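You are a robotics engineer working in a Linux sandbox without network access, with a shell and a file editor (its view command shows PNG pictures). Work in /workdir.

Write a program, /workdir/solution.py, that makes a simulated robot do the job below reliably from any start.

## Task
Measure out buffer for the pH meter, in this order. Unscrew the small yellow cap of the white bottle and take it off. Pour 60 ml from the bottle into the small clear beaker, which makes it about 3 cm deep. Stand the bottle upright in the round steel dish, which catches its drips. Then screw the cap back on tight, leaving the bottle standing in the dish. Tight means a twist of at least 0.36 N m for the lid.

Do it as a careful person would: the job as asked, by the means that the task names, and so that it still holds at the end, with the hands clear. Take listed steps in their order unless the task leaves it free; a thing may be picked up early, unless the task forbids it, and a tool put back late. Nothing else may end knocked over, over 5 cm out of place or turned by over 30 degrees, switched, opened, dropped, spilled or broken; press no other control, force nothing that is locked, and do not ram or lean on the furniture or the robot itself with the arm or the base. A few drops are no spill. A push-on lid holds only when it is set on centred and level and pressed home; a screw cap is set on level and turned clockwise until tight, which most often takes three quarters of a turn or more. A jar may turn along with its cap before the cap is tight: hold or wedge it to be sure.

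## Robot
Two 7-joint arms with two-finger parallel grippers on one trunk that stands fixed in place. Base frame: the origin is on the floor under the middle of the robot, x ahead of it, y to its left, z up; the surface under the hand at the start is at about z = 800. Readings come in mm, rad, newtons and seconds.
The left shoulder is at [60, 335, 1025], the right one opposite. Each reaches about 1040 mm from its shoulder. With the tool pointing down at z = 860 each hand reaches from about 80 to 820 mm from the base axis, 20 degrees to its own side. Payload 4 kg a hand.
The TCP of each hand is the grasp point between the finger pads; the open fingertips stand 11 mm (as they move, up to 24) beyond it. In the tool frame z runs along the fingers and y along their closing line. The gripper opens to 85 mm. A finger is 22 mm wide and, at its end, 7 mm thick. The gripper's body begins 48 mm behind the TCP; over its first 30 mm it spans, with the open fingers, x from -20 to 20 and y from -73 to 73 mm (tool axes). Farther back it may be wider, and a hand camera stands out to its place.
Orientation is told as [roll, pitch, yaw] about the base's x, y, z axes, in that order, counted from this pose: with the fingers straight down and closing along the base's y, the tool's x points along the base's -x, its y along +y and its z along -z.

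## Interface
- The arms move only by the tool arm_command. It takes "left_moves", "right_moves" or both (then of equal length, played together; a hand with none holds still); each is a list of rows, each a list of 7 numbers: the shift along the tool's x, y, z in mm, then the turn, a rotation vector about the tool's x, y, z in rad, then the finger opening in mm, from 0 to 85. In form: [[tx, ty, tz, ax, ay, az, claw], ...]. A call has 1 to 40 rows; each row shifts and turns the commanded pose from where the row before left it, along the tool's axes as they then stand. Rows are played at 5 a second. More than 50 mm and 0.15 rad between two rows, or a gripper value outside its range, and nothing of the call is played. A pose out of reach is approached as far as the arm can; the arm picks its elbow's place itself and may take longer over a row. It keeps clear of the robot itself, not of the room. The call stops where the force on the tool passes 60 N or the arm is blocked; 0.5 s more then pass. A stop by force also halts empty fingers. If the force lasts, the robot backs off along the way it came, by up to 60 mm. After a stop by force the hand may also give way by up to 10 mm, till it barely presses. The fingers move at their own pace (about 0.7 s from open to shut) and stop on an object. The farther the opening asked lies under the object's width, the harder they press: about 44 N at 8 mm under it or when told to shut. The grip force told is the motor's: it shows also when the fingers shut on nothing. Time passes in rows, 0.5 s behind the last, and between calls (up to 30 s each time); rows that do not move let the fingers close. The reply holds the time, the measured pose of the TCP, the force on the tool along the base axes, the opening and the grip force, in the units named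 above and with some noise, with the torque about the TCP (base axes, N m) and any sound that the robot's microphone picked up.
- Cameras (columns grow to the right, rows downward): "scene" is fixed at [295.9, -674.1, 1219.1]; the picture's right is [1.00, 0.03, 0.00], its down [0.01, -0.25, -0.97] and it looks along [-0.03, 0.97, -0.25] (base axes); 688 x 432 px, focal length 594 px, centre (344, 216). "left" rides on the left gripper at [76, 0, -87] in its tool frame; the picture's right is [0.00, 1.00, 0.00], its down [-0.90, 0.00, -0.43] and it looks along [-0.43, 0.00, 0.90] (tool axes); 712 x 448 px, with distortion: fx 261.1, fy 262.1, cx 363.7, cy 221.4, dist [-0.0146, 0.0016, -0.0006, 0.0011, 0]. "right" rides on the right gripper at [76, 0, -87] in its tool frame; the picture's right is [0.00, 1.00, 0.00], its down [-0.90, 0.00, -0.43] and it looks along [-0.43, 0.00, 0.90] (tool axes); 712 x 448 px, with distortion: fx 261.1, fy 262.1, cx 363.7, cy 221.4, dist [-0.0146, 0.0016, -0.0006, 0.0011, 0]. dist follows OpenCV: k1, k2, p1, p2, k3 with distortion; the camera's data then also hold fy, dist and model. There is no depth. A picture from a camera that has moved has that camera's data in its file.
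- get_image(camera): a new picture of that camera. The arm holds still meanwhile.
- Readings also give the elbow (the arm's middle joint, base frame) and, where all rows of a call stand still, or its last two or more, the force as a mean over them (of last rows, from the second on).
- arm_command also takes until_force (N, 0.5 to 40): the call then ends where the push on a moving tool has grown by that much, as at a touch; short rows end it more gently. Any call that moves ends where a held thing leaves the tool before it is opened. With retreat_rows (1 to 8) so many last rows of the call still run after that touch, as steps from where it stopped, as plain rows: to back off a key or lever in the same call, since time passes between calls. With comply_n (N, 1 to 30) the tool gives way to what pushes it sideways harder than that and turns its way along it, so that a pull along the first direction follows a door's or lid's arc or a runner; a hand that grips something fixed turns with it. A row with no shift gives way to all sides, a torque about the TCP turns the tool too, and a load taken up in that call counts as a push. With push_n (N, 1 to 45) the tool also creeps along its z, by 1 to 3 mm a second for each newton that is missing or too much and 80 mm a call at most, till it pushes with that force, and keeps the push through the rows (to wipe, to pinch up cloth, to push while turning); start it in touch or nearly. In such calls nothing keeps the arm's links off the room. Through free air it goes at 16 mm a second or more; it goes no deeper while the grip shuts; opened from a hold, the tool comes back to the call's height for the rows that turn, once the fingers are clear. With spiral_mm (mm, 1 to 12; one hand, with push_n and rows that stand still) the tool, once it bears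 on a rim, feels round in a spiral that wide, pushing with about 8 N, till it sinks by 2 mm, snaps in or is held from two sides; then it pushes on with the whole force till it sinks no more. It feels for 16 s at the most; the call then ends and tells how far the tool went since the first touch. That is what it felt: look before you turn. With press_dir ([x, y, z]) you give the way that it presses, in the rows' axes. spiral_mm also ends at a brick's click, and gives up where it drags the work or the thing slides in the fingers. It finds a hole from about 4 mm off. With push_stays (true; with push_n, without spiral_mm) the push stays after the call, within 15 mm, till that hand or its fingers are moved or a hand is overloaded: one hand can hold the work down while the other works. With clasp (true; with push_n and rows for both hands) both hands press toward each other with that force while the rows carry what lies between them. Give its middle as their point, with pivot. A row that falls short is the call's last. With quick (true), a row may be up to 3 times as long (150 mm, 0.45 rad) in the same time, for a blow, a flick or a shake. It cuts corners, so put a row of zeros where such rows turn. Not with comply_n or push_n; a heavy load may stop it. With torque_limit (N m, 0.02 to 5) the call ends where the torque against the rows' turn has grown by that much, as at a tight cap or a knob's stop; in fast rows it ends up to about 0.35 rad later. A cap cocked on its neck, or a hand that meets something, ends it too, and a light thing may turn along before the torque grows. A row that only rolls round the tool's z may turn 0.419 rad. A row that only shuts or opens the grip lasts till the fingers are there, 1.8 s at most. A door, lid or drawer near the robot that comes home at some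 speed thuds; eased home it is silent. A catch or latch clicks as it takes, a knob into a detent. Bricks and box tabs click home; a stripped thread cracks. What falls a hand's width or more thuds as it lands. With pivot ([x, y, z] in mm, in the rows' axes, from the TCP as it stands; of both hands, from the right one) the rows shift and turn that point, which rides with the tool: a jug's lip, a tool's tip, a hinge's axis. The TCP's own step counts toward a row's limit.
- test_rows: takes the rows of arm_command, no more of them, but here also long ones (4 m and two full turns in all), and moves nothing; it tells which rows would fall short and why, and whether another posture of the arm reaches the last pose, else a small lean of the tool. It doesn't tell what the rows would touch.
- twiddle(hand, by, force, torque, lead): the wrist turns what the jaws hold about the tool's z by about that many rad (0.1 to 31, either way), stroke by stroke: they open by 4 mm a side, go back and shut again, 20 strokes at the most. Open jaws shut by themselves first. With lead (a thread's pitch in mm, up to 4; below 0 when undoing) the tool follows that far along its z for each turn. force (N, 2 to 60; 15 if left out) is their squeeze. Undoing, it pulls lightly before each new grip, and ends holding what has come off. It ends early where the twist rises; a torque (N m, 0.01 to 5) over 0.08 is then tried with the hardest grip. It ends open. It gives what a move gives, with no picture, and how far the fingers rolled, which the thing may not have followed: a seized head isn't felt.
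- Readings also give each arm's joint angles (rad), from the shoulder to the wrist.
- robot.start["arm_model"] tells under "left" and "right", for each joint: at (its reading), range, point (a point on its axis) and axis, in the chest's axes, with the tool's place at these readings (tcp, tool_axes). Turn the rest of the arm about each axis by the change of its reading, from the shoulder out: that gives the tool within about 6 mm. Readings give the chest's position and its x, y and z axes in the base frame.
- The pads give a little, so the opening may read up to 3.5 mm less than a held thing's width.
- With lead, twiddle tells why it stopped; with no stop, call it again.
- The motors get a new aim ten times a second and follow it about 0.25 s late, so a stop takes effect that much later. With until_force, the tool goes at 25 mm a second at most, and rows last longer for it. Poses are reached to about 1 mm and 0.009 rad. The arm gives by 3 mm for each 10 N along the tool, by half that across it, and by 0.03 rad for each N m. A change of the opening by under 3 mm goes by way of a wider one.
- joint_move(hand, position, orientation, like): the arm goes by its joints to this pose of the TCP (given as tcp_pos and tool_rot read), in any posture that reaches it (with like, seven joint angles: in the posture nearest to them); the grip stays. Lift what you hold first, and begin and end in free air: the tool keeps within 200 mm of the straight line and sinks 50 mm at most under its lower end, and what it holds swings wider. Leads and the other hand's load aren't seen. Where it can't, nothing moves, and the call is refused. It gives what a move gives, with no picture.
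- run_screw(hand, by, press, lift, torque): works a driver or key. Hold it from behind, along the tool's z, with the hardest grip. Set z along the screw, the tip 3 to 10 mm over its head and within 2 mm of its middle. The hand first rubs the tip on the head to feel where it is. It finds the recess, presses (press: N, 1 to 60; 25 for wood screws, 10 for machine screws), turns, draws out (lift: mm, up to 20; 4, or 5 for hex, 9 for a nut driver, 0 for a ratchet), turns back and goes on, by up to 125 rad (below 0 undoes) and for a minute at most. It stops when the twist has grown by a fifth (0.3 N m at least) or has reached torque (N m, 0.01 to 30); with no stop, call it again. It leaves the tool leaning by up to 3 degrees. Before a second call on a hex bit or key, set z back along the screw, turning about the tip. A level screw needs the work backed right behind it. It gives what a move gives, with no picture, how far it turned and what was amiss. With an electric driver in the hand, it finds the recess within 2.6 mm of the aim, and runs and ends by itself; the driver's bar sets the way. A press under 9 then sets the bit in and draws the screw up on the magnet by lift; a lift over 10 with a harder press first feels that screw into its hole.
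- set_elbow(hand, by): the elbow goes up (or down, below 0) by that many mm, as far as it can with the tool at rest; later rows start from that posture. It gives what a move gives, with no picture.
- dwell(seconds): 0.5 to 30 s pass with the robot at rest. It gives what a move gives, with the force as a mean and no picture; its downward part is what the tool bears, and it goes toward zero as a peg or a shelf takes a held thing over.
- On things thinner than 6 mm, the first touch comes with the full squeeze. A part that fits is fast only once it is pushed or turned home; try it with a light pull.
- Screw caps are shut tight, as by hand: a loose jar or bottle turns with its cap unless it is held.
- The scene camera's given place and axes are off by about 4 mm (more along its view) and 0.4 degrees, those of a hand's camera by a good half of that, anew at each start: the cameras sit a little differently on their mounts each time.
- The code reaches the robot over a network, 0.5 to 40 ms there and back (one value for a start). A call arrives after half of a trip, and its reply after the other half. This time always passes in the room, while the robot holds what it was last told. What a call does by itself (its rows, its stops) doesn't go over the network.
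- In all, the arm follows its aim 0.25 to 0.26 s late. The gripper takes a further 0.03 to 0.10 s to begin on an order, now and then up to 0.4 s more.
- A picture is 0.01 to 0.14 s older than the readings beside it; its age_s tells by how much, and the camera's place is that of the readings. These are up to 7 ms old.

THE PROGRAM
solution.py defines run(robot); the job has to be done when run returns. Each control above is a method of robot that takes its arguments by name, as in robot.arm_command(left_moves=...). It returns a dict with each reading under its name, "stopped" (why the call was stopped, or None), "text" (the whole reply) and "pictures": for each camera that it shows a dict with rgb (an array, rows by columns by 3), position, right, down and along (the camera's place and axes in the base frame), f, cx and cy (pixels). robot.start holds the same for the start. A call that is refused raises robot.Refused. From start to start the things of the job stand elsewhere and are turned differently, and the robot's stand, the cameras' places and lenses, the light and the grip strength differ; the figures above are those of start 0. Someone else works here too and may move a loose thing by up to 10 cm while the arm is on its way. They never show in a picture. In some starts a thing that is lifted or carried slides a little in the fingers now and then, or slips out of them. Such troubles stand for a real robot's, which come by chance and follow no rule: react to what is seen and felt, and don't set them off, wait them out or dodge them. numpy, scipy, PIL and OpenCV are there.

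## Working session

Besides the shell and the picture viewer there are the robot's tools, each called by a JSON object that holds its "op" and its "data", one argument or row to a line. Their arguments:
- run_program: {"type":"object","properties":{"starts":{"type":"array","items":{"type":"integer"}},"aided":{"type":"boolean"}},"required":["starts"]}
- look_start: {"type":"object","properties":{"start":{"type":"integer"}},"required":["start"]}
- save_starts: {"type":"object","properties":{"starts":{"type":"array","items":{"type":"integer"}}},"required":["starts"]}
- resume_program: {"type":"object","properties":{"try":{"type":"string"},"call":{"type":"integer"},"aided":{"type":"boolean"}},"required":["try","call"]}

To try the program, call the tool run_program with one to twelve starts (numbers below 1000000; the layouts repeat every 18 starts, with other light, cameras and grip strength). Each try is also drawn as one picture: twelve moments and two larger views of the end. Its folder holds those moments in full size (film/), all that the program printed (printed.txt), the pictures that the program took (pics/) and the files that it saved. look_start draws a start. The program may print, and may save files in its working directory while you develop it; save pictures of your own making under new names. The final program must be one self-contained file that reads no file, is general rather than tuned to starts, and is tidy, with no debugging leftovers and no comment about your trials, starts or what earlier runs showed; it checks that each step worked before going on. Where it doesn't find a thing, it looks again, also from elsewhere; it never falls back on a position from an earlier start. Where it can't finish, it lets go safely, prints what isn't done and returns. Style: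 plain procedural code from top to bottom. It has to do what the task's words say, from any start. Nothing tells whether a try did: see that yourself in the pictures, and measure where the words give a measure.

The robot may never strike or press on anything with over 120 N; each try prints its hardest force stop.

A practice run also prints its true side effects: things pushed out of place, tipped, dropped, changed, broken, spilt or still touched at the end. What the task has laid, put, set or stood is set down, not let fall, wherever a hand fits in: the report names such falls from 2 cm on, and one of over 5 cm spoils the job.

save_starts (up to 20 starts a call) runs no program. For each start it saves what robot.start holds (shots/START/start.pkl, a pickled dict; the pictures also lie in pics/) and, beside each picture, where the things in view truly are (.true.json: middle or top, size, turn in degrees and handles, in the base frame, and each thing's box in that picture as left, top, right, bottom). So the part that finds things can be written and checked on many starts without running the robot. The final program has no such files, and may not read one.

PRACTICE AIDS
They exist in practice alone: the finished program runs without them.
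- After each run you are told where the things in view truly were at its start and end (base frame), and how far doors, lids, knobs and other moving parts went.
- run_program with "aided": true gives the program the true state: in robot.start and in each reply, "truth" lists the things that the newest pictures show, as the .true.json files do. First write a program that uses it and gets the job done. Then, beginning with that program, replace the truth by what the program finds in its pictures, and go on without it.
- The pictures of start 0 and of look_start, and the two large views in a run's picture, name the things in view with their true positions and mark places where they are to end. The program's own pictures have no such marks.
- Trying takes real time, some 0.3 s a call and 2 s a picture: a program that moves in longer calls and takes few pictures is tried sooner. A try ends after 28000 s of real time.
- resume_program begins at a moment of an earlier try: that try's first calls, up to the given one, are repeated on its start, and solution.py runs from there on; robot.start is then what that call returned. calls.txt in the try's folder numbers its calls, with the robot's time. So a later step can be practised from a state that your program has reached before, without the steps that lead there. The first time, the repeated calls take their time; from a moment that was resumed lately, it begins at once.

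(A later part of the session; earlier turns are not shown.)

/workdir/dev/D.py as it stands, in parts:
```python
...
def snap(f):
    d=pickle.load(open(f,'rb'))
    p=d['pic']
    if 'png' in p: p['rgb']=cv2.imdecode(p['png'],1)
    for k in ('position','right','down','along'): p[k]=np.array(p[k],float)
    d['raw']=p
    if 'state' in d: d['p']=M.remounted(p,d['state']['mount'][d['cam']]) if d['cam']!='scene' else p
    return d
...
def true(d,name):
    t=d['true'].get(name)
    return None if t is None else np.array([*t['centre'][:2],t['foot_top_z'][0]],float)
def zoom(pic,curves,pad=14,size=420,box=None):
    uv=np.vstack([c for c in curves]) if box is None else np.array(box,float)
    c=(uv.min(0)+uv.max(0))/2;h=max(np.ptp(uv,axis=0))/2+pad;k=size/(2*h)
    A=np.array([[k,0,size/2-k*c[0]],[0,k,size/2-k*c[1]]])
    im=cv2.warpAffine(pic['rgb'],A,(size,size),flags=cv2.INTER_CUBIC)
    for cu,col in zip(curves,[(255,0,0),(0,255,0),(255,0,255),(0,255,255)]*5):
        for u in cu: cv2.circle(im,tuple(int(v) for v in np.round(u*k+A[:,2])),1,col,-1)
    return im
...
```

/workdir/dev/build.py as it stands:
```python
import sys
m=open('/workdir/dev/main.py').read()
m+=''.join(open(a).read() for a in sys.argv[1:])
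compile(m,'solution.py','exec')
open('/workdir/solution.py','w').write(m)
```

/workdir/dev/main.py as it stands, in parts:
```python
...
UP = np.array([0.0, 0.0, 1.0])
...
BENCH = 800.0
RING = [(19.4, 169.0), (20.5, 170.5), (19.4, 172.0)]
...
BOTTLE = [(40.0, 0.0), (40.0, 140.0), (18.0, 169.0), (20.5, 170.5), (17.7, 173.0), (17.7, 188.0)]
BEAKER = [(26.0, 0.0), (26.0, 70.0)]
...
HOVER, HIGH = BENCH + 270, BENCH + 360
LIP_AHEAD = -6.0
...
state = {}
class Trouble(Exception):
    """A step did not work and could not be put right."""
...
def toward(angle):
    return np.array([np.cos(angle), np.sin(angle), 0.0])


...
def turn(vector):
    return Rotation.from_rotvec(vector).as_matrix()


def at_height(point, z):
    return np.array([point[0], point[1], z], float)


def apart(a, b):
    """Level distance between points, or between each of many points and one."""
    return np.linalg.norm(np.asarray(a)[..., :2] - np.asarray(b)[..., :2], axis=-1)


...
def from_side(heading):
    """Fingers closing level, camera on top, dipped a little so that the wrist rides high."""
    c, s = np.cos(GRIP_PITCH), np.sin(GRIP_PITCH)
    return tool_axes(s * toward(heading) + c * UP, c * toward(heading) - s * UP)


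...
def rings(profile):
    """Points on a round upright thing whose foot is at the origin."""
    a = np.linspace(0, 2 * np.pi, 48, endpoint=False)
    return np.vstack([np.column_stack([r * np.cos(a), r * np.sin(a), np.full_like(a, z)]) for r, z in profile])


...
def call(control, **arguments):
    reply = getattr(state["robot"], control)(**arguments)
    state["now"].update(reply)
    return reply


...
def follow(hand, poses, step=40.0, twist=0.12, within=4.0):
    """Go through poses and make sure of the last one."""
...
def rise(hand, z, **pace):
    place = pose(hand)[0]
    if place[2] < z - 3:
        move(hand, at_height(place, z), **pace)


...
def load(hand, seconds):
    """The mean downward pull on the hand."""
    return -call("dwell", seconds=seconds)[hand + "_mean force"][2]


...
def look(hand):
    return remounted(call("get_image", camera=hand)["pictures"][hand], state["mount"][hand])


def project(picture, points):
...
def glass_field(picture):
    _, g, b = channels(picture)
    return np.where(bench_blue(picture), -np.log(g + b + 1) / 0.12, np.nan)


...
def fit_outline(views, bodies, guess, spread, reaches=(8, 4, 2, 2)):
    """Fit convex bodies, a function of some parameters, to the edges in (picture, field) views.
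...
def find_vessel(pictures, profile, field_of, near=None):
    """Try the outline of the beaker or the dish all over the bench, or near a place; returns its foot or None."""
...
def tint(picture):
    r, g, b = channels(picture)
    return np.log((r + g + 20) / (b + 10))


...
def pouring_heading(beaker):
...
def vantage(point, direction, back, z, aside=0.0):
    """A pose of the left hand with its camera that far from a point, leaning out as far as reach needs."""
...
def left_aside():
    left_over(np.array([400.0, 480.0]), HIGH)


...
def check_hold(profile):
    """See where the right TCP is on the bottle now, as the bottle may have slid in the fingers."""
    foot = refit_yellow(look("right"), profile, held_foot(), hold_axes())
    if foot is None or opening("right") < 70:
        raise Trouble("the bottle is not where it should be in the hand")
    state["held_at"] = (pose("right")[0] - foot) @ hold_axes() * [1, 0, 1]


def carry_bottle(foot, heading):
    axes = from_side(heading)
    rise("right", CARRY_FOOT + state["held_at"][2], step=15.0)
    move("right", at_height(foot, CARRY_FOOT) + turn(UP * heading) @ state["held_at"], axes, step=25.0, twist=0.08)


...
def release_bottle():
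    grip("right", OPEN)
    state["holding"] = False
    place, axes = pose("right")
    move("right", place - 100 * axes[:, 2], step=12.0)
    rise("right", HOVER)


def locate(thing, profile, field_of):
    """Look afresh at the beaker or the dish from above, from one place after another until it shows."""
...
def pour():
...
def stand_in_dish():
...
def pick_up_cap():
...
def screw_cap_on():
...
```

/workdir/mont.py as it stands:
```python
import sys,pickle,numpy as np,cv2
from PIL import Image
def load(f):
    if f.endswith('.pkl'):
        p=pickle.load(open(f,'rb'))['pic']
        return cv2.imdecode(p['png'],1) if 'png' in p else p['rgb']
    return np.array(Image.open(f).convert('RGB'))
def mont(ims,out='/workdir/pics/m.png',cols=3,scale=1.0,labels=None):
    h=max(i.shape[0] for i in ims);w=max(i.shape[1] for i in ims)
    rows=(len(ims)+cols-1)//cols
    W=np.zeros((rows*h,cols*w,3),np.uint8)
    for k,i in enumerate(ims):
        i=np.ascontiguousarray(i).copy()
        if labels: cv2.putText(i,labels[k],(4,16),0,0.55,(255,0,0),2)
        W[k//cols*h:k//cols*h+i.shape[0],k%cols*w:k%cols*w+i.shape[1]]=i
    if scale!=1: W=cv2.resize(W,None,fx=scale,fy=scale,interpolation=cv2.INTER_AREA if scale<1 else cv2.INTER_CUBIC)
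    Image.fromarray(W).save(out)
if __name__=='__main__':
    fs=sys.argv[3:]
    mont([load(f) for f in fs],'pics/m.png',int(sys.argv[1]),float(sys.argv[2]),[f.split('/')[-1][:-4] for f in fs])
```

View /workdir/pics/m.png

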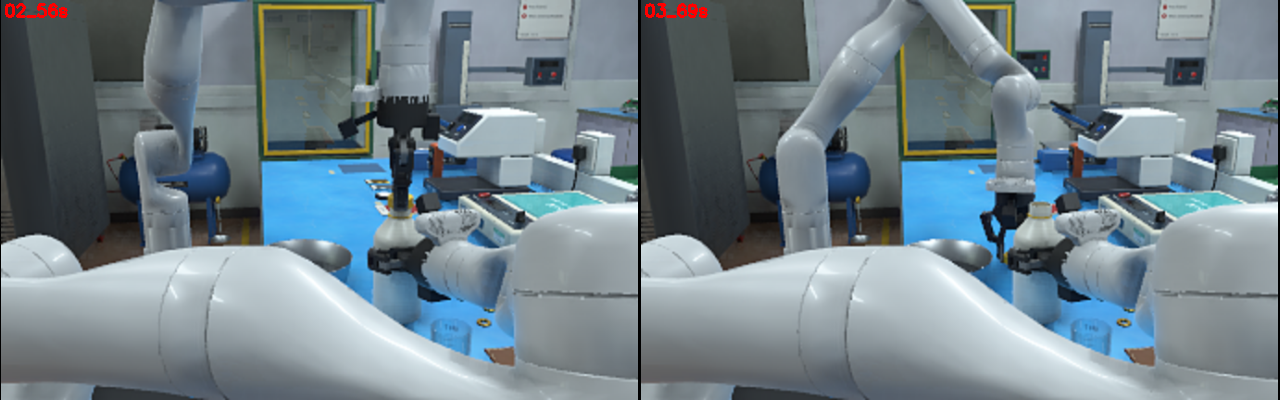

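```bash
cd /workdir && cat > dev/ed.py <<'E'
class Src:
    def __init__(s,f='/workdir/dev/main.py'): s.f=f;s.m=open(f).read()
    def sub(s,name,new):
        a=s.m.index(f'\ndef {name}(')+1;b=s.m.find('\n\n\n',a)
        if b<0:b=len(s.m.rstrip('\n'))
        s.m=s.m[:a]+new.strip('\n')+s.m[b:] if new.strip() else s.m[:a]+s.m[b+3:]
    def rep(s,a,b,n=1):
        assert s.m.count(a)>=1 and (n is None or s.m.count(a)==n),(a,s.m.count(a))
        s.m=s.m.replace(a,b)
    def save(s): compile(s.m,s.f,'exec');open(s.f,'w').write(s.m)
E
cd dev && python3 - <<'E'
from ed import Src
s=Src()
s.sub('pouring_pose','''
def pouring_pose(beaker, heading, tilt):
    """The right hand's pose as the bottle tips: its lip closes in and ends as low over the beaker as is safe."""
    ahead, held_at = toward(heading - np.pi / 2), state["held_at"]
    away = 80 * max(0.0, 1 - tilt / 1.2)
    radius, height = np.transpose(BOTTLE)
    along = np.arange(0.0, height[-1] + 1)
    side = np.where(np.abs(along - held_at[2]) < 14, 58.0, np.interp(along, height, radius))
    side, along = np.r_[side, 73.0] - radius[-1], np.r_[along, held_at[2] - 10] - height[-1]
    out = side * np.cos(tilt) + along * np.sin(tilt) + LIP_AHEAD
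    drop = side * np.sin(tilt) - along * np.cos(tilt)
    floor = np.where(out > -BEAKER[-1][0] - 4, BEAKER[-1][1] + 5, 16.0)
    floor[-1] = 16.0
    lip = at_height(beaker + (LIP_AHEAD - away) * ahead, BENCH + (floor + drop).max() + away / 4)
    lean = turn(toward(heading) * tilt)
    tcp_from_lip = turn(UP * heading) @ held_at - radius[-1] * ahead - height[-1] * UP
    return lip + lean @ tcp_from_lip, lean @ from_side(heading)
''')
s.rep("np.arange(40, 190, 20)","np.arange(40, 201, 20)")
s.sub('tilt_bottle','''
def tilt_bottle(heading, tilt):
    tilts = np.linspace(state["tilt"], tilt, int(abs(tilt - state["tilt"]) / 0.08) + 2)[1:]
    follow("right", [pouring_pose(state["beaker"], heading, t) for t in tilts], step=20.0, twist=0.09)
    state["tilt"] = tilt
''')
s.sub('get_ready_to_pour','''
def get_ready_to_pour():
    """Bring the left camera beside the beaker and the bottle's lip over it, just short of pouring."""
    for attempt in range(4):
        rise("left", HIGH)
        heading, planned = pouring_heading(state["beaker"]), state["beaker"]
        place, axes = pouring_pose(planned, heading, 0.0)
        carry_bottle(place - turn(UP * heading) @ state["held_at"], heading)
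        if attempt:
            locate("beaker", BEAKER, glass_field)
            if apart(state["beaker"], planned) > 20:
                continue
        follow("left", [vantage(planned, heading + 0.25, 220, HIGH + 70), vantage(planned, heading + 0.25, 150, BENCH + 195)])
        for tilt in np.radians([0, 25, 50, 70, 75]):
            if tilt:
                check_hold(RING)
                tilt_bottle(heading, tilt)
            picture = look("left")
            foot = find_vessel([picture], BEAKER, glass_field, state["beaker"])
            if foot is None or apart(foot, planned) > 20:
                break
            state["beaker"] = foot
        else:
            return heading, picture
        tilt_bottle(heading, 0.0)
        if foot is not None:
            state["beaker"] = foot
    raise Trouble("the beaker could not be kept in view under the bottle")
''')
s.rep('''    check_hold(RING)
    tilt_bottle(heading, np.radians([75]), step=20.0, twist=0.06)
    call("dwell", seconds=1.5)
''','')
s.rep('''    tilt_bottle(heading, np.radians(np.arange(65, -1, -5)), step=20.0, twist=0.08)
    print("weighed", (state["full"] - load("right", 10)) / 0.00981,''','''    tilt_bottle(heading, 0.0)
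    print("weighed", (4.648 - load("right", 30)) / 0.00981,''')
s.rep("def vantage(point, direction, back, z, aside=0.0):","def vantage(point, direction, back, z):")
s.rep(" + aside * across, z)",", z)")
s.save()
E
cd ..; cat > dev/r1.py <<'E'
RESUME="/workdir/runs/006_start5/state041.pkl"
def resumed():
    left_aside()
    pour();stand_in_dish();pick_up_cap();screw_cap_on();release_bottle()
E
python3 dev/build.py dev/hooks.py dev/r1.py
```

```text
(no output)
```

{"op": "resume_program", "data": {
  "try": "006_start5",
  "call": 41,
  "aided": true
}}

```text
start 5: the program crashed; ended at 283 s after 167 calls; force stops 0; side effects: buffer bottle is still touched; picture: runs/008_start5/film.png
truly, at the start (base frame, mm): buffer bottle middle [473.0, 28.0, 894.0], turned 172.0 degrees; beaker middle [497.0, -146.0, 835.0], turned 160.0 degrees; catch dish middle [330.0, 192.0, 823.0], turned -84.0 degrees; lid middle [473.0, 28.0, 983.0], turned 172.0 degrees; brass eyelet middle [600.0, 70.0, 802.0], turned 90.0 degrees; shoulder pad middle [640.0, 223.0, 806.0]; brass eyelet middle [630.0, 25.0, 802.0], turned 90.0 degrees; brass eyelet middle [600.0, -20.0, 802.0], turned 90.0 degrees; shoulder pad middle [640.0, 413.0, 806.0]; leather tab middle [590.0, -130.0, 802.0], turned -90.0 degrees
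truly, at the end (base frame, mm): buffer bottle middle [324.0, 197.0, 981.0], turned -160.0 degrees; beaker middle [497.0, -146.0, 835.0], turned 160.0 degrees; catch dish middle [330.0, 192.0, 823.0], turned -84.0 degrees; lid middle [476.0, 233.0, 808.0], turned -156.0 degrees; brass eyelet middle [600.0, 70.0, 802.0], turned 90.0 degrees; shoulder pad middle [640.0, 223.0, 806.0]; brass eyelet middle [630.0, 25.0, 802.0], turned 90.0 degrees; brass eyelet middle [600.0, -20.0, 802.0], turned 90.0 degrees; shoulder pad middle [640.0, 413.0, 806.0]
truly, parts that move: eyelet press ram slides from 0 (shut) to 42 (open) mm: -0 at the start, -0 to -0 on the way, -0 at the end; needle detector sense dial turns from 0 (shut) to 60 (open) degrees: 0 at the start, 0 to 0 on the way, 0 at the end
-0.   128.51] open 76.8 buffer bottle [328.65 190.25 803.2 ] err [ 5.65 -7.75  1.2 ]
   [195] t=270.0 arm_command stopped=stopped in row 3 (right hand): the force on the tool changed by as much as was asked; the commanded pose now lies on the row's line, as far along as the tool got []
   [196] load 4.26
   [197] refit_yellow buffer bottle [327.74 189.84 803.01] err [ 4.74 -8.16  1.01]
   [197] check_hold held_at [  8.72  -0.   128.8 ] open 76.8 buffer bottle [328.38 190.29 803.01] err [ 5.38 -7.71  1.01]
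   [198] t=272.8 arm_command stopped=stopped in row 3 (right hand): the force on the tool changed by as much as was asked; the commanded pose now lies on the row's line, as far along as the tool got []
   [199] load 4.24
   [200] refit_yellow buffer bottle [327.43 189.31 803.17] err [ 4.43 -7.69  1.17]
   [200] check_hold held_at [  8.75  -0.   128.62] open 76.8 buffer bottle [328.21 189.86 803.17] err [ 5.21 -7.14  1.17]
   [201] t=275.6 arm_command stopped=stopped in row 3 (right hand): the force on the tool changed by as much as was asked; the commanded pose now lies on the row's line, as far along as the tool got []
   [202] load 4.02
   [203] refit_yellow buffer bottle [328.36 189.32 803.27] err [ 4.36 -7.68  1.27]
   [203] check_hold held_at [  8.91  -0.   128.33] open 76.8 buffer bottle [329.08 189.83 803.27] err [ 5.08 -7.17  1.27]
   [204] t=278.3 arm_command stopped=stopped in row 3 (right hand): the force on the tool changed by as much as was asked; the commanded pose now lies on the row's line, as far along as the tool got []
   [205] load 4.17
   [206] refit_yellow buffer bottle [328.28 189.37 803.35] err [ 4.28 -8.63  1.35]
   [206] check_hold held_at [  8.9   -0.   128.26] open 76.8 buffer bottle [329.07 189.93 803.35] err [ 5.07 -8.07  1.35]
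   [207] load 4.11
Traceback (most recent call last):
  File "solution.py", line 898, in run
    resumed()
    ~~~~~~~^^
  File "solution.py", line 902, in resumed
    pour();stand_in_dish();pick_up_cap();screw_cap_on();release_bottle()
           ~~~~~~~~~~~~~^^
  File "solution.py", line 870, in g
    r = f(*a, **k)
  File "solution.py", line 784, in stand_in_dish
    raise Trouble("the bottle could not be stood in the dish")
<run_path>.Trouble: the bottle could not be stood in the dish
```

```bash
cd /workdir; cat runs/008*/printed.txt | cut -c1-220
```

```text
[42] t=77.8 pour
   [42] pouring_heading 100.0
   [46] find_vessel beaker [ 496.31 -147.11  800.  ] err [-0.69 -1.11  0.  ]
   [47] refit_yellow buffer bottle [ 394.43 -161.3   897.27] err [-1.57 -0.3   1.27]
   [47] check_hold held_at [  0.42  -0.   109.43] open 77.6 buffer bottle [ 395.72 -161.07  897.27] err [-0.28 -0.07  1.27]
   [49] find_vessel beaker [ 496.66 -148.18  800.  ] err [-0.34 -2.18  0.  ]
   [50] refit_yellow buffer bottle [ 344.53 -175.2   844.36] err [-39.47  -7.2   22.36]
   [50] check_hold held_at [ -0.27  -0.   109.66] open 77.6 buffer bottle [ 345.54 -175.02  843.89] err [-38.46  -7.02  21.89]
   [52] find_vessel beaker [ 496.78 -148.32  800.  ] err [-0.22 -2.32  0.  ]
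   [53] refit_yellow buffer bottle [ 318.22 -178.79  852.45] err [-70.78 -12.79  39.45]
   [53] check_hold held_at [ -0.44  -0.   108.92] open 77.6 buffer bottle [ 318.73 -178.69  851.84] err [-70.27 -12.69  38.84]
   [55] find_vessel beaker [ 496.88 -148.27  800.  ] err [-0.12 -2.27  0.  ]
   [56] refit_yellow buffer bottle [ 310.29 -182.57  854.93] err [-86.71 -14.57  48.93]
   [56] check_hold held_at [  0.05  -0.   108.92] open 77.6 buffer bottle [ 310.76 -182.49  853.63] err [-86.24 -14.49  47.63]
   [58] find_vessel beaker [ 497.04 -148.38  800.  ] err [ 0.04 -2.38  0.  ]
pour 0.0 78.0 0.0 0.0 119.35
pour 0.81 79.2 0.0 0.0 119.36
pour 1.62 80.4 0.0 0.0 119.37
pour 2.42 81.6 0.0 0.0 119.38
pour 3.2 82.8 9.4 6.0 7.83
pour 4.01 83.4 22.6 14.2 2.0
pour 4.72 83.4 36.8 18.0 0.66
poured 49.314858186557004
   [77] load 4.18
weighed 47.706422018348626 seen 48.99521954292375
   qL=[0.086, 0.695, -0.759, 1.566, 0.457, 0.833, 1.775] qR=[-1.054, 1.196, -1.271, 1.958, -0.302, 0.925, 1.922]
[78] t=139.8 stand_in_dish
   [83] find_vessel catch dish [329.2 191.6 800. ] err [-0.8 -0.4  0. ]
   [85] find_vessel catch dish None err None
   [86] refit_yellow buffer bottle [327.52 190.44 895.73] err [-0.48 -0.56  0.73]
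   [86] check_hold held_at [  0.3   -0.   109.27] open 77.6 buffer bottle [328.7  191.26 895.73] err [0.7  0.26 0.73]
   [88] refit_yellow buffer bottle [329.64 190.68 815.14] err [-0.36 -1.32  1.14]
   [88] check_hold held_at [  0.59  -0.   109.26] open 77.6 buffer bottle [330.56 191.32 815.14] err [ 0.56 -0.68  1.14]
   [89] t=157.4 arm_command stopped=stopped in row 15 (right hand): the force on the tool changed by as much as was asked; the commanded pose now lies on the row's line, as far along as the tool got []
   [90] load 4.05
   [91] refit_yellow buffer bottle [329.27 191.01 805.23] err [-0.73 -0.99  0.23]
   [91] check_hold held_at [  0.25  -0.   109.57] open 77.6 buffer bottle [330.   191.53 805.23] err [ 0.   -0.47  0.23]
   [92] t=160.2 arm_command stopped=stopped in row 3 (right hand): the force on the tool changed by as much as was asked; the commanded pose now lies on the row's line, as far along as the tool got []
   [93] load 3.97
   [94] refit_yellow buffer bottle [329.24 191.08 805.24] err [-0.76 -0.92  0.24]
   [94] check_hold held_at [  0.26  -0.   109.56] open 77.6 buffer bottle [329.99 191.6  805.24] err [-0.01 -0.4   0.24]
   [95] t=163.7 arm_command stopped=stopped in row 4 (right hand): the force on the tool changed by as much as was asked; the commanded pose now lies on the row's line, as far along as the tool got []
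   [96] load 4.06
   [97] refit_yellow buffer bottle [329.14 190.1  805.03] err [-0.86 -0.9   0.03]
   [97] check_hold held_at [  0.35  -0.   109.87] open 77.6 buffer bottle [330.04 190.73 805.03] err [ 0.04 -0.27  0.03]
   [98] t=166.4 arm_command stopped=stopped in row 3 (right hand): the force on the tool changed by as much as was asked; the commanded pose now lies on the row's line, as far along as the tool got []
   [99] load 4.07
   [100] refit_yellow buffer bottle [329.13 190.18 805.03] err [-0.87 -0.82  0.03]
   [100] check_hold held_at [  0.36  -0.   109.87] open 77.6 buffer bottle [330.05 190.82 805.03] err [ 0.05 -0.18  0.03]
   [101] t=169.4 arm_command stopped=stopped in row 4 (right hand): the force on the tool changed by as much as was asked; the commanded pose now lies on the row's line, as far along as the tool got []
   [102] load 4.08
   [103] refit_yellow buffer bottle [329.18 189.73 805.05] err [ 0.18 -1.27  0.05]
   [103] check_hold held_at [  0.46  -0.   109.85] open 77.6 buffer bottle [330.09 190.36 805.05] err [ 1.09 -0.64  0.05]
   [104] t=172.0 arm_command stopped=stopped in row 3 (right hand): the force on the tool changed by as much as was asked; the commanded pose now lies on the row's line, as far along as the tool got []
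   [105] load 4.11
   [106] refit_yellow buffer bottle [329.17 190.   805.04] err [-0.83 -1.    0.04]
   [106] check_hold held_at [  0.37  -0.   109.86] open 77.6 buffer bottle [330.07 190.63 805.04] err [ 0.07 -0.37  0.04]
   [107] t=174.8 arm_command stopped=stopped in row 3 (right hand): the force on the tool changed by as much as was asked; the commanded pose now lies on the row's line, as far along as the tool got []
   [108] load 3.8
   [109] refit_yellow buffer bottle [329.16 190.13 805.03] err [-0.84 -0.87  0.03]
   [109] check_hold held_at [  0.34  -0.   109.87] open 77.6 buffer bottle [330.06 190.75 805.03] err [ 0.06 -0.25  0.03]
   [110] load 4.18
   [115] find_vessel catch dish [329.63 192.06 800.  ] err [-0.37  0.06  0.  ]
   [117] find_vessel catch dish None err None
   [118] refit_yellow buffer bottle [330.14 189.21 898.26] err [ 0.14 -1.79  1.26]
   [118] check_hold held_at [  2.    -0.   109.65] open 77.2 buffer bottle [331.27 190.   898.26] err [ 1.27 -1.    1.26]
   [120] refit_yellow buffer bottle [329.23 189.67 814.16] err [-0.77 -1.33  0.16]
   [120] check_hold held_at [  1.89  -0.   110.04] open 77.2 buffer bottle [330.34 190.45 814.16] err [ 0.34 -0.55  0.16]
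   [121] t=192.6 arm_command stopped=stopped in row 13 (right hand): the force on the tool changed by as much as was asked; the commanded pose now lies on the row's line, as far along as the tool got []
   [122] load 4.09
   [123] refit_yellow buffer bottle [330.86 189.51 805.09] err [-0.14 -1.49  1.09]
   [123] check_hold held_at [  1.99  -0.   109.92] open 77.2 buffer bottle [331.7  190.1  805.09] err [ 0.7  -0.9   1.09]
   [124] t=195.4 arm_command stopped=stopped in row 3 (right hand): the force on the tool changed by as much as was asked; the commanded pose now lies on the row's line, as far along as the tool got []
   [125] load 4.22
   [126] refit_yellow buffer bottle [330.93 189.69 805.08] err [-0.07 -1.31  1.08]
   [126] check_hold held_at [  2.07  -0.   109.93] open 77.2 buffer bottle [331.83 190.32 805.08] err [ 0.83 -0.68  1.08]
   [127] t=198.1 arm_command stopped=stopped in row 3 (right hand): the force on the tool changed by as much as was asked; the commanded pose now lies on the row's line, as far along as the tool got []
   [128] load 3.91
   [129] refit_yellow buffer bottle [330.36 189.78 805.17] err [-0.64 -1.22  0.17]
   [129] check_hold held_at [  2.02  -0.   109.83] open 77.2 buffer bottle [331.22 190.38 805.17] err [ 0.22 -0.62  0.17]
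   [130] t=200.8 arm_command stopped=stopped in row 3 (right hand): the force on the tool changed by as much as was asked; the commanded pose now lies on the row's line, as far along as the tool got []
   [131] load 3.99
   [132] refit_yellow buffer bottle [330.55 189.97 805.08] err [-0.45 -1.03  1.08]
   [132] check_hold held_at [  2.02  -0.   109.92] open 77.2 buffer bottle [331.4  190.56 805.08] err [ 0.4  -0.44  1.08]
   [133] t=203.5 arm_command stopped=stopped in row 3 (right hand): the force on the tool changed by as much as was asked; the commanded pose now lies on the row's line, as far along as the tool got []
   [134] load 4.11
   [135] refit_yellow buffer bottle [329.76 189.92 805.11] err [-0.24 -1.08  1.11]
   [135] check_hold held_at [  1.92  -0.   109.99] open 77.2 buffer bottle [330.64 190.54 805.11] err [ 0.64 -0.46  1.11]
   [136] t=206.4 arm_command stopped=stopped in row 4 (right hand): the force on the tool changed by as much as was asked; the commanded pose now lies on the row's line, as far along as the tool got []
   [137] load 4.13
   [138] refit_yellow buffer bottle [329.86 190.12 805.1 ] err [-0.14 -1.88  1.1 ]
   [138] check_hold held_at [  1.92  -0.   110.  ] open 77.2 buffer bottle [330.74 190.74 805.1 ] err [ 0.74 -1.26  1.1 ]
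   [139] t=209.2 arm_command stopped=stopped in row 3 (right hand): the force on the tool changed by as much as was asked; the commanded pose now lies on the row's line, as far along as the tool got []
   [140] load 3.91
   [141] refit_yellow buffer bottle [330.71 189.73 805.  ] err [-0.29 -1.27  1.  ]
   [141] check_hold held_at [  1.97  -0.   109.7 ] open 77.2 buffer bottle [331.69 190.41 805.  ] err [ 0.69 -0.59  1.  ]
   [142] load 4.07
   [147] find_vessel catch dish [329.61 191.87 800.  ] err [-0.39 -0.13  0.  ]
   [149] find_vessel catch dish None err None
   [150] refit_yellow buffer bottle [330.92 185.47 886.39] err [ 1.92 -4.53  2.39]
   [150] check_hold held_at [  7.6   -0.   117.43] open 76.2 buffer bottle [331.68 185.99 886.38] err [ 2.68 -4.01  2.38]
   [152] refit_yellow buffer bottle [331.2  186.47 814.45] err [ 2.2  -4.53  1.45]
   [152] check_hold held_at [  6.43  -0.   118.56] open 76.2 buffer bottle [331.99 187.01 814.45] err [ 2.99 -3.99  1.45]
   [153] t=227.0 arm_command stopped=stopped in row 14 (right hand): the force on the tool changed by as much as was asked; the commanded pose now lies on the row's line, as far along as the tool got []
   [154] load 4.04
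   [155] refit_yellow buffer bottle [330.87 186.03 804.54] err [ 1.87 -3.97  1.54]
   [155] check_hold held_at [  6.38  -0.   118.27] open 76.2 buffer bottle [331.68 186.59 804.54] err [ 2.68 -3.41  1.54]
   [156] t=229.8 arm_command stopped=stopped in row 3 (right hand): the force on the tool changed by as much as was asked; the commanded pose now lies on the row's line, as far along as the tool got []
   [157] load 4.02
   [158] refit_yellow buffer bottle [330.77 186.23 804.53] err [ 1.77 -4.77  1.53]
   [158] check_hold held_at [  6.38  -0.   118.28] open 76.2 buffer bottle [331.58 186.79 804.53] err [ 2.58 -4.21  1.53]
   [159] t=232.6 arm_command stopped=stopped in row 3 (right hand): the force on the tool changed by as much as was asked; the commanded pose now lies on the row's line, as far along as the tool got []
   [160] load 3.99
   [161] refit_yellow buffer bottle [331.4  186.25 804.73] err [ 1.4  -4.75  1.73]
   [161] check_hold held_at [  6.35  -0.   118.18] open 76.2 buffer bottle [332.36 186.92 804.73] err [ 2.36 -4.08  1.73]
   [162] t=235.4 arm_command stopped=stopped in row 3 (right hand): the force on the tool changed by as much as was asked; the commanded pose now lies on the row's line, as far along as the tool got []
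   [163] load 4.0
   [164] refit_yellow buffer bottle [331.3  186.45 804.72] err [ 1.3  -4.55  1.72]
   [164] check_hold held_at [  6.35  -0.   118.09] open 76.2 buffer bottle [332.26 187.12 804.72] err [ 2.26 -3.88  1.72]
   [165] t=238.2 arm_command stopped=stopped in row 3 (right hand): the force on the tool changed by as much as was asked; the commanded pose now lies on the row's line, as far along as the tool got []
   [166] load 3.99
   [167] refit_yellow buffer bottle [331.2  186.76 804.71] err [ 1.2  -4.24  1.71]
   [167] check_hold held_at [  6.52  -0.   118.3 ] open 76.2 buffer bottle [332.36 187.57 804.71] err [ 2.36 -3.43  1.71]
   [168] t=240.9 arm_command stopped=stopped in row 3 (right hand): the force on the tool changed by as much as was asked; the commanded pose now lies on the row's line, as far along as the tool got []
   [169] load 3.92
   [170] refit_yellow buffer bottle [330.79 185.32 804.77] err [ 1.79 -4.68  1.77]
   [170] check_hold held_at [  6.47  -0.   118.14] open 76.2 buffer bottle [331.92 186.11 804.77] err [ 2.92 -3.89  1.77]
   [171] t=243.7 arm_command stopped=stopped in row 3 (right hand): the force on the tool changed by as much as was asked; the commanded pose now lies on the row's line, as far along as the tool got []
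   [172] load 4.14
   [173] refit_yellow buffer bottle [330.81 185.5  804.8 ] err [ 1.81 -4.5   1.8 ]
   [173] check_hold held_at [  6.56  -0.   118.21] open 76.2 buffer bottle [331.87 186.24 804.8 ] err [ 2.87 -3.76  1.8 ]
   [174] load 3.85
   [180] find_vessel catch dish [329.36 191.8  800.  ] err [-0.64 -0.2   0.  ]
   [182] find_vessel catch dish None err None
   [183] refit_yellow buffer bottle [327.83 189.04 885.95] err [ 2.83 -5.96  1.95]
   [183] check_hold held_at [  8.69  -0.   125.65] open 76.2 buffer bottle [328.99 189.86 885.95] err [ 3.99 -5.14  1.95]
   [185] refit_yellow buffer bottle [328.91 190.   814.5 ] err [ 3.91 -8.    1.5 ]
   [185] check_hold held_at [  8.75  -0.   128.41] open 76.8 buffer bottle [329.69 190.55 814.5 ] err [ 4.69 -7.45  1.5 ]
   [186] t=261.7 arm_command stopped=stopped in row 13 (right hand): the force on the tool changed by as much as was asked; the commanded pose now lies on the row's line, as far along as the tool got []
   [187] load 3.85
   [188] refit_yellow buffer bottle [328.05 189.23 803.19] err [ 4.05 -7.77  1.19]
   [188] check_hold held_at [  8.64  -0.   128.42] open 76.8 buffer bottle [328.92 189.84 803.19] err [ 4.92 -7.16  1.19]
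   [189] t=264.5 arm_command stopped=stopped in row 3 (right hand): the force on the tool changed by as much as was asked; the commanded pose now lies on the row's line, as far along as the tool got []
   [190] load 4.01
   [191] refit_yellow buffer bottle [327.92 189.48 803.09] err [ 4.92 -8.52  1.09]
   [191] check_hold held_at [  8.58  -0.   128.61] open 76.8 buffer bottle [328.79 190.09 803.09] err [ 5.79 -7.91  1.09]
   [192] t=267.2 arm_command stopped=stopped in row 3 (right hand): the force on the tool changed by as much as was asked; the commanded pose now lies on the row's line, as far along as the tool got []
   [193] load 3.9
   [194] refit_yellow buffer bottle [327.83 189.67 803.2 ] err [ 4.83 -8.33  1.2 ]
   [194] check_hold held_at [  8.51  -0.   128.51] open 76.8 buffer bottle [328.65 190.25 803.2 ] err [ 5.65 -7.75  1.2 ]
   [195] t=270.0 arm_command stopped=stopped in row 3 (right hand): the force on the tool changed by as much as was asked; the commanded pose now lies on the row's line, as far along as the tool got []
   [196] load 4.26
   [197] refit_yellow buffer bottle [327.74 189.84 803.01] err [ 4.74 -8.16  1.01]
   [197] check_hold held_at [  8.72  -0.   128.8 ] open 76.8 buffer bottle [328.38 190.29 803.01] err [ 5.38 -7.71  1.01]
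   [198] t=272.8 arm_command stopped=stopped in row 3 (right hand): the force on the tool changed by as much as was asked; the commanded pose now lies on the row's line, as far along as the tool got []
   [199] load 4.24
   [200] refit_yellow buffer bottle [327.43 189.31 803.17] err [ 4.43 -7.69  1.17]
   [200] check_hold held_at [  8.75  -0.   128.62] open 76.8 buffer bottle [328.21 189.86 803.17] err [ 5.21 -7.14  1.17]
   [201] t=275.6 arm_command stopped=stopped in row 3 (right hand): the force on the tool changed by as much as was asked; the commanded pose now lies on the row's line, as far along as the tool got []
   [202] load 4.02
   [203] refit_yellow buffer bottle [328.36 189.32 803.27] err [ 4.36 -7.68  1.27]
   [203] check_hold held_at [  8.91  -0.   128.33] open 76.8 buffer bottle [329.08 189.83 803.27] err [ 5.08 -7.17  1.27]
   [204] t=278.3 arm_command stopped=stopped in row 3 (right hand): the force on the tool changed by as much as was asked; the commanded pose now lies on the row's line, as far along as the tool got []
   [205] load 4.17
   [206] refit_yellow buffer bottle [328.28 189.37 803.35] err [ 4.28 -8.63  1.35]
   [206] check_hold held_at [  8.9   -0.   128.26] open 76.8 buffer bottle [329.07 189.93 803.35] err [ 5.07 -8.07  1.35]
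   [207] load 4.11
Traceback (most recent call last):
  File "solution.py", line 898, in run
    resumed()
    ~~~~~~~^^
  File "solution.py", line 902, in resumed
    pour();stand_in_dish();pick_up_cap();screw_cap_on();release_bottle()
           ~~~~~~~~~~~~~^^
  File "solution.py", line 870, in g
    r = f(*a, **k)
  File "solution.py", line 784, in stand_in_dish
    raise Trouble("the bottle could not be stood in the dish")
<run_path>.Trouble: the bottle could not be stood in the dish
```

```bash
cd /workdir/dev && cat > t5.py <<'E'
from D import *
R=sys.argv[1];a,b=int(sys.argv[2]),int(sys.argv[3])
ims=[];L=[]
for f in sorted(glob.glob(R+'/s*_left.pkl')):
    n=int(f[-12:-9])
    if a<=n<=b:
        d=snap(f);p=d['p'];t=true(d,'beaker')
        o=out(p,M.rings([(26,0),(26,80)])+t)
        ims.append(zoom(p,[],pad=30,size=400,box=o));L.append(f"{n} t={d['S']['t']} tilt {d['true']['buffer bottle']['tilt']}")
mont(ims,cols=4 if len(ims)<13 else 5,labels=L,scale=1 if len(ims)<13 else 0.8)
E
python3 t5.py ../runs/008_start5 58 79
```

```text
(no output)
```

View /workdir/pics/m.png

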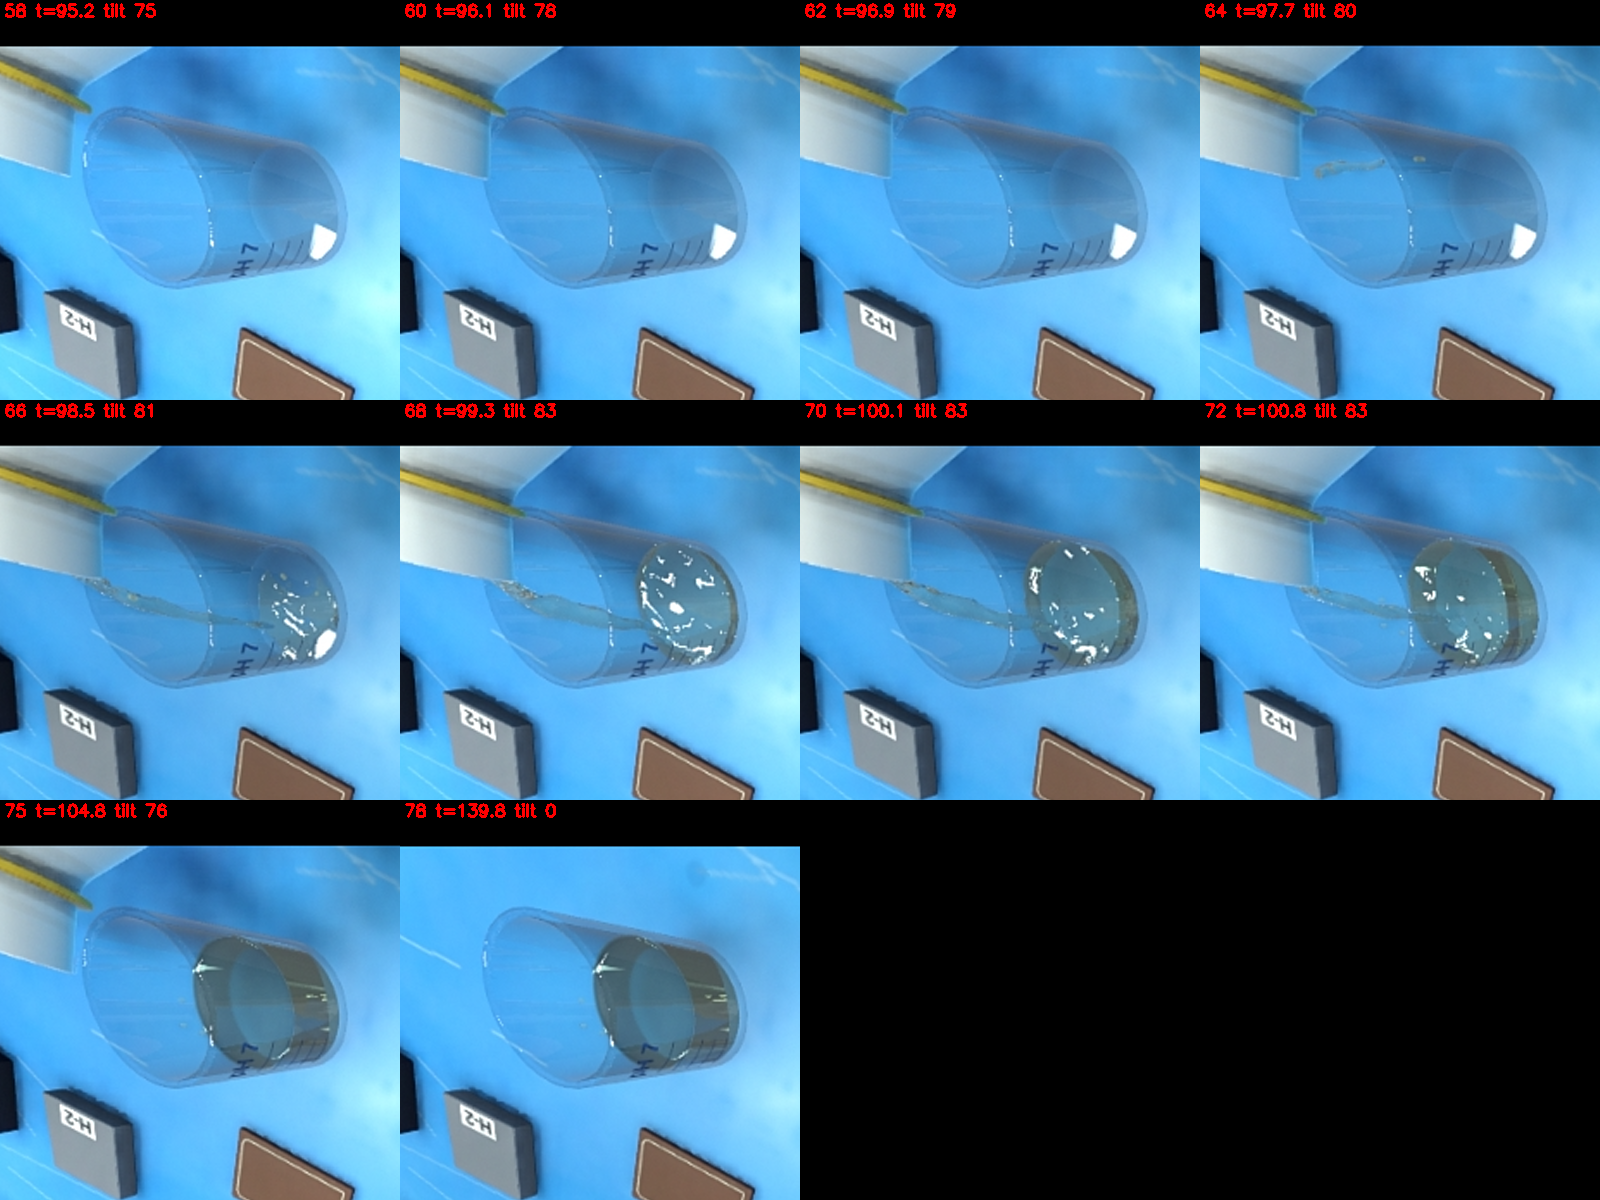

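```bash
cd /workdir/dev && cat > t6.py <<'E'
from D import *
ims=[]
for R,e,n in (('008',58,78),('006',54,74)):
    d0=snap(f'../runs/{R}_start5/s{e:03d}_left.pkl');d=snap(f'../runs/{R}_start5/s{n:03d}_left.pkl');p=d['p'];t=true(d,'beaker')
    g=M.glass_field(p)
    fit,s=M.fit_outline([(d0['p'],M.glass_field(d0['p']))],lambda q:[M.rings([(q[2],0),(q[2],q[3])])+[q[0],q[1],800]],[t[0],t[1]-2,26,70],[5,5,3,3],(4,3,2,2));print('glass',fit,s,t)
    field=(M.tint(p)-M.tint(d0['p']))/0.25
    f2,s=M.fit_outline([(p,field)],lambda q:[M.rings([(q[0],q[1]),(q[0],q[2])])+[fit[0]+q[3],fit[1]+q[4],800]],[24.5,2.5,29,0,0],[3,3,5,.5,.5],(5,3,2,2));print('liq',f2,s,np.pi*f2[0]**2*(f2[2]-f2[1])/1000)
    b=np.array([fit[0],fit[1],800])
    cv=[M.project(p,M.rings([(r,z)])+b) for r,z in ((26,70),(24,70),(24,f2[2]),(24,2))]
    ims.append(zoom(p,cv,pad=8,size=900))
mont(ims,cols=2)
E
python3 t6.py
```

```text
glass [ 496.39 -146.81   26.05   71.17] 0.7419354838709677 [ 497. -146.  800.]
liq [22.38  1.74 32.39 -0.09 -0.06] 0.6979166666666666 48.230128492552005
glass [ 496.59 -146.73   25.97   71.18] 0.7553191489361702 [ 497. -146.  800.]
liq [22.88  3.09 36.63  0.   -0.12] 0.7083333333333334 55.15139383370658
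```

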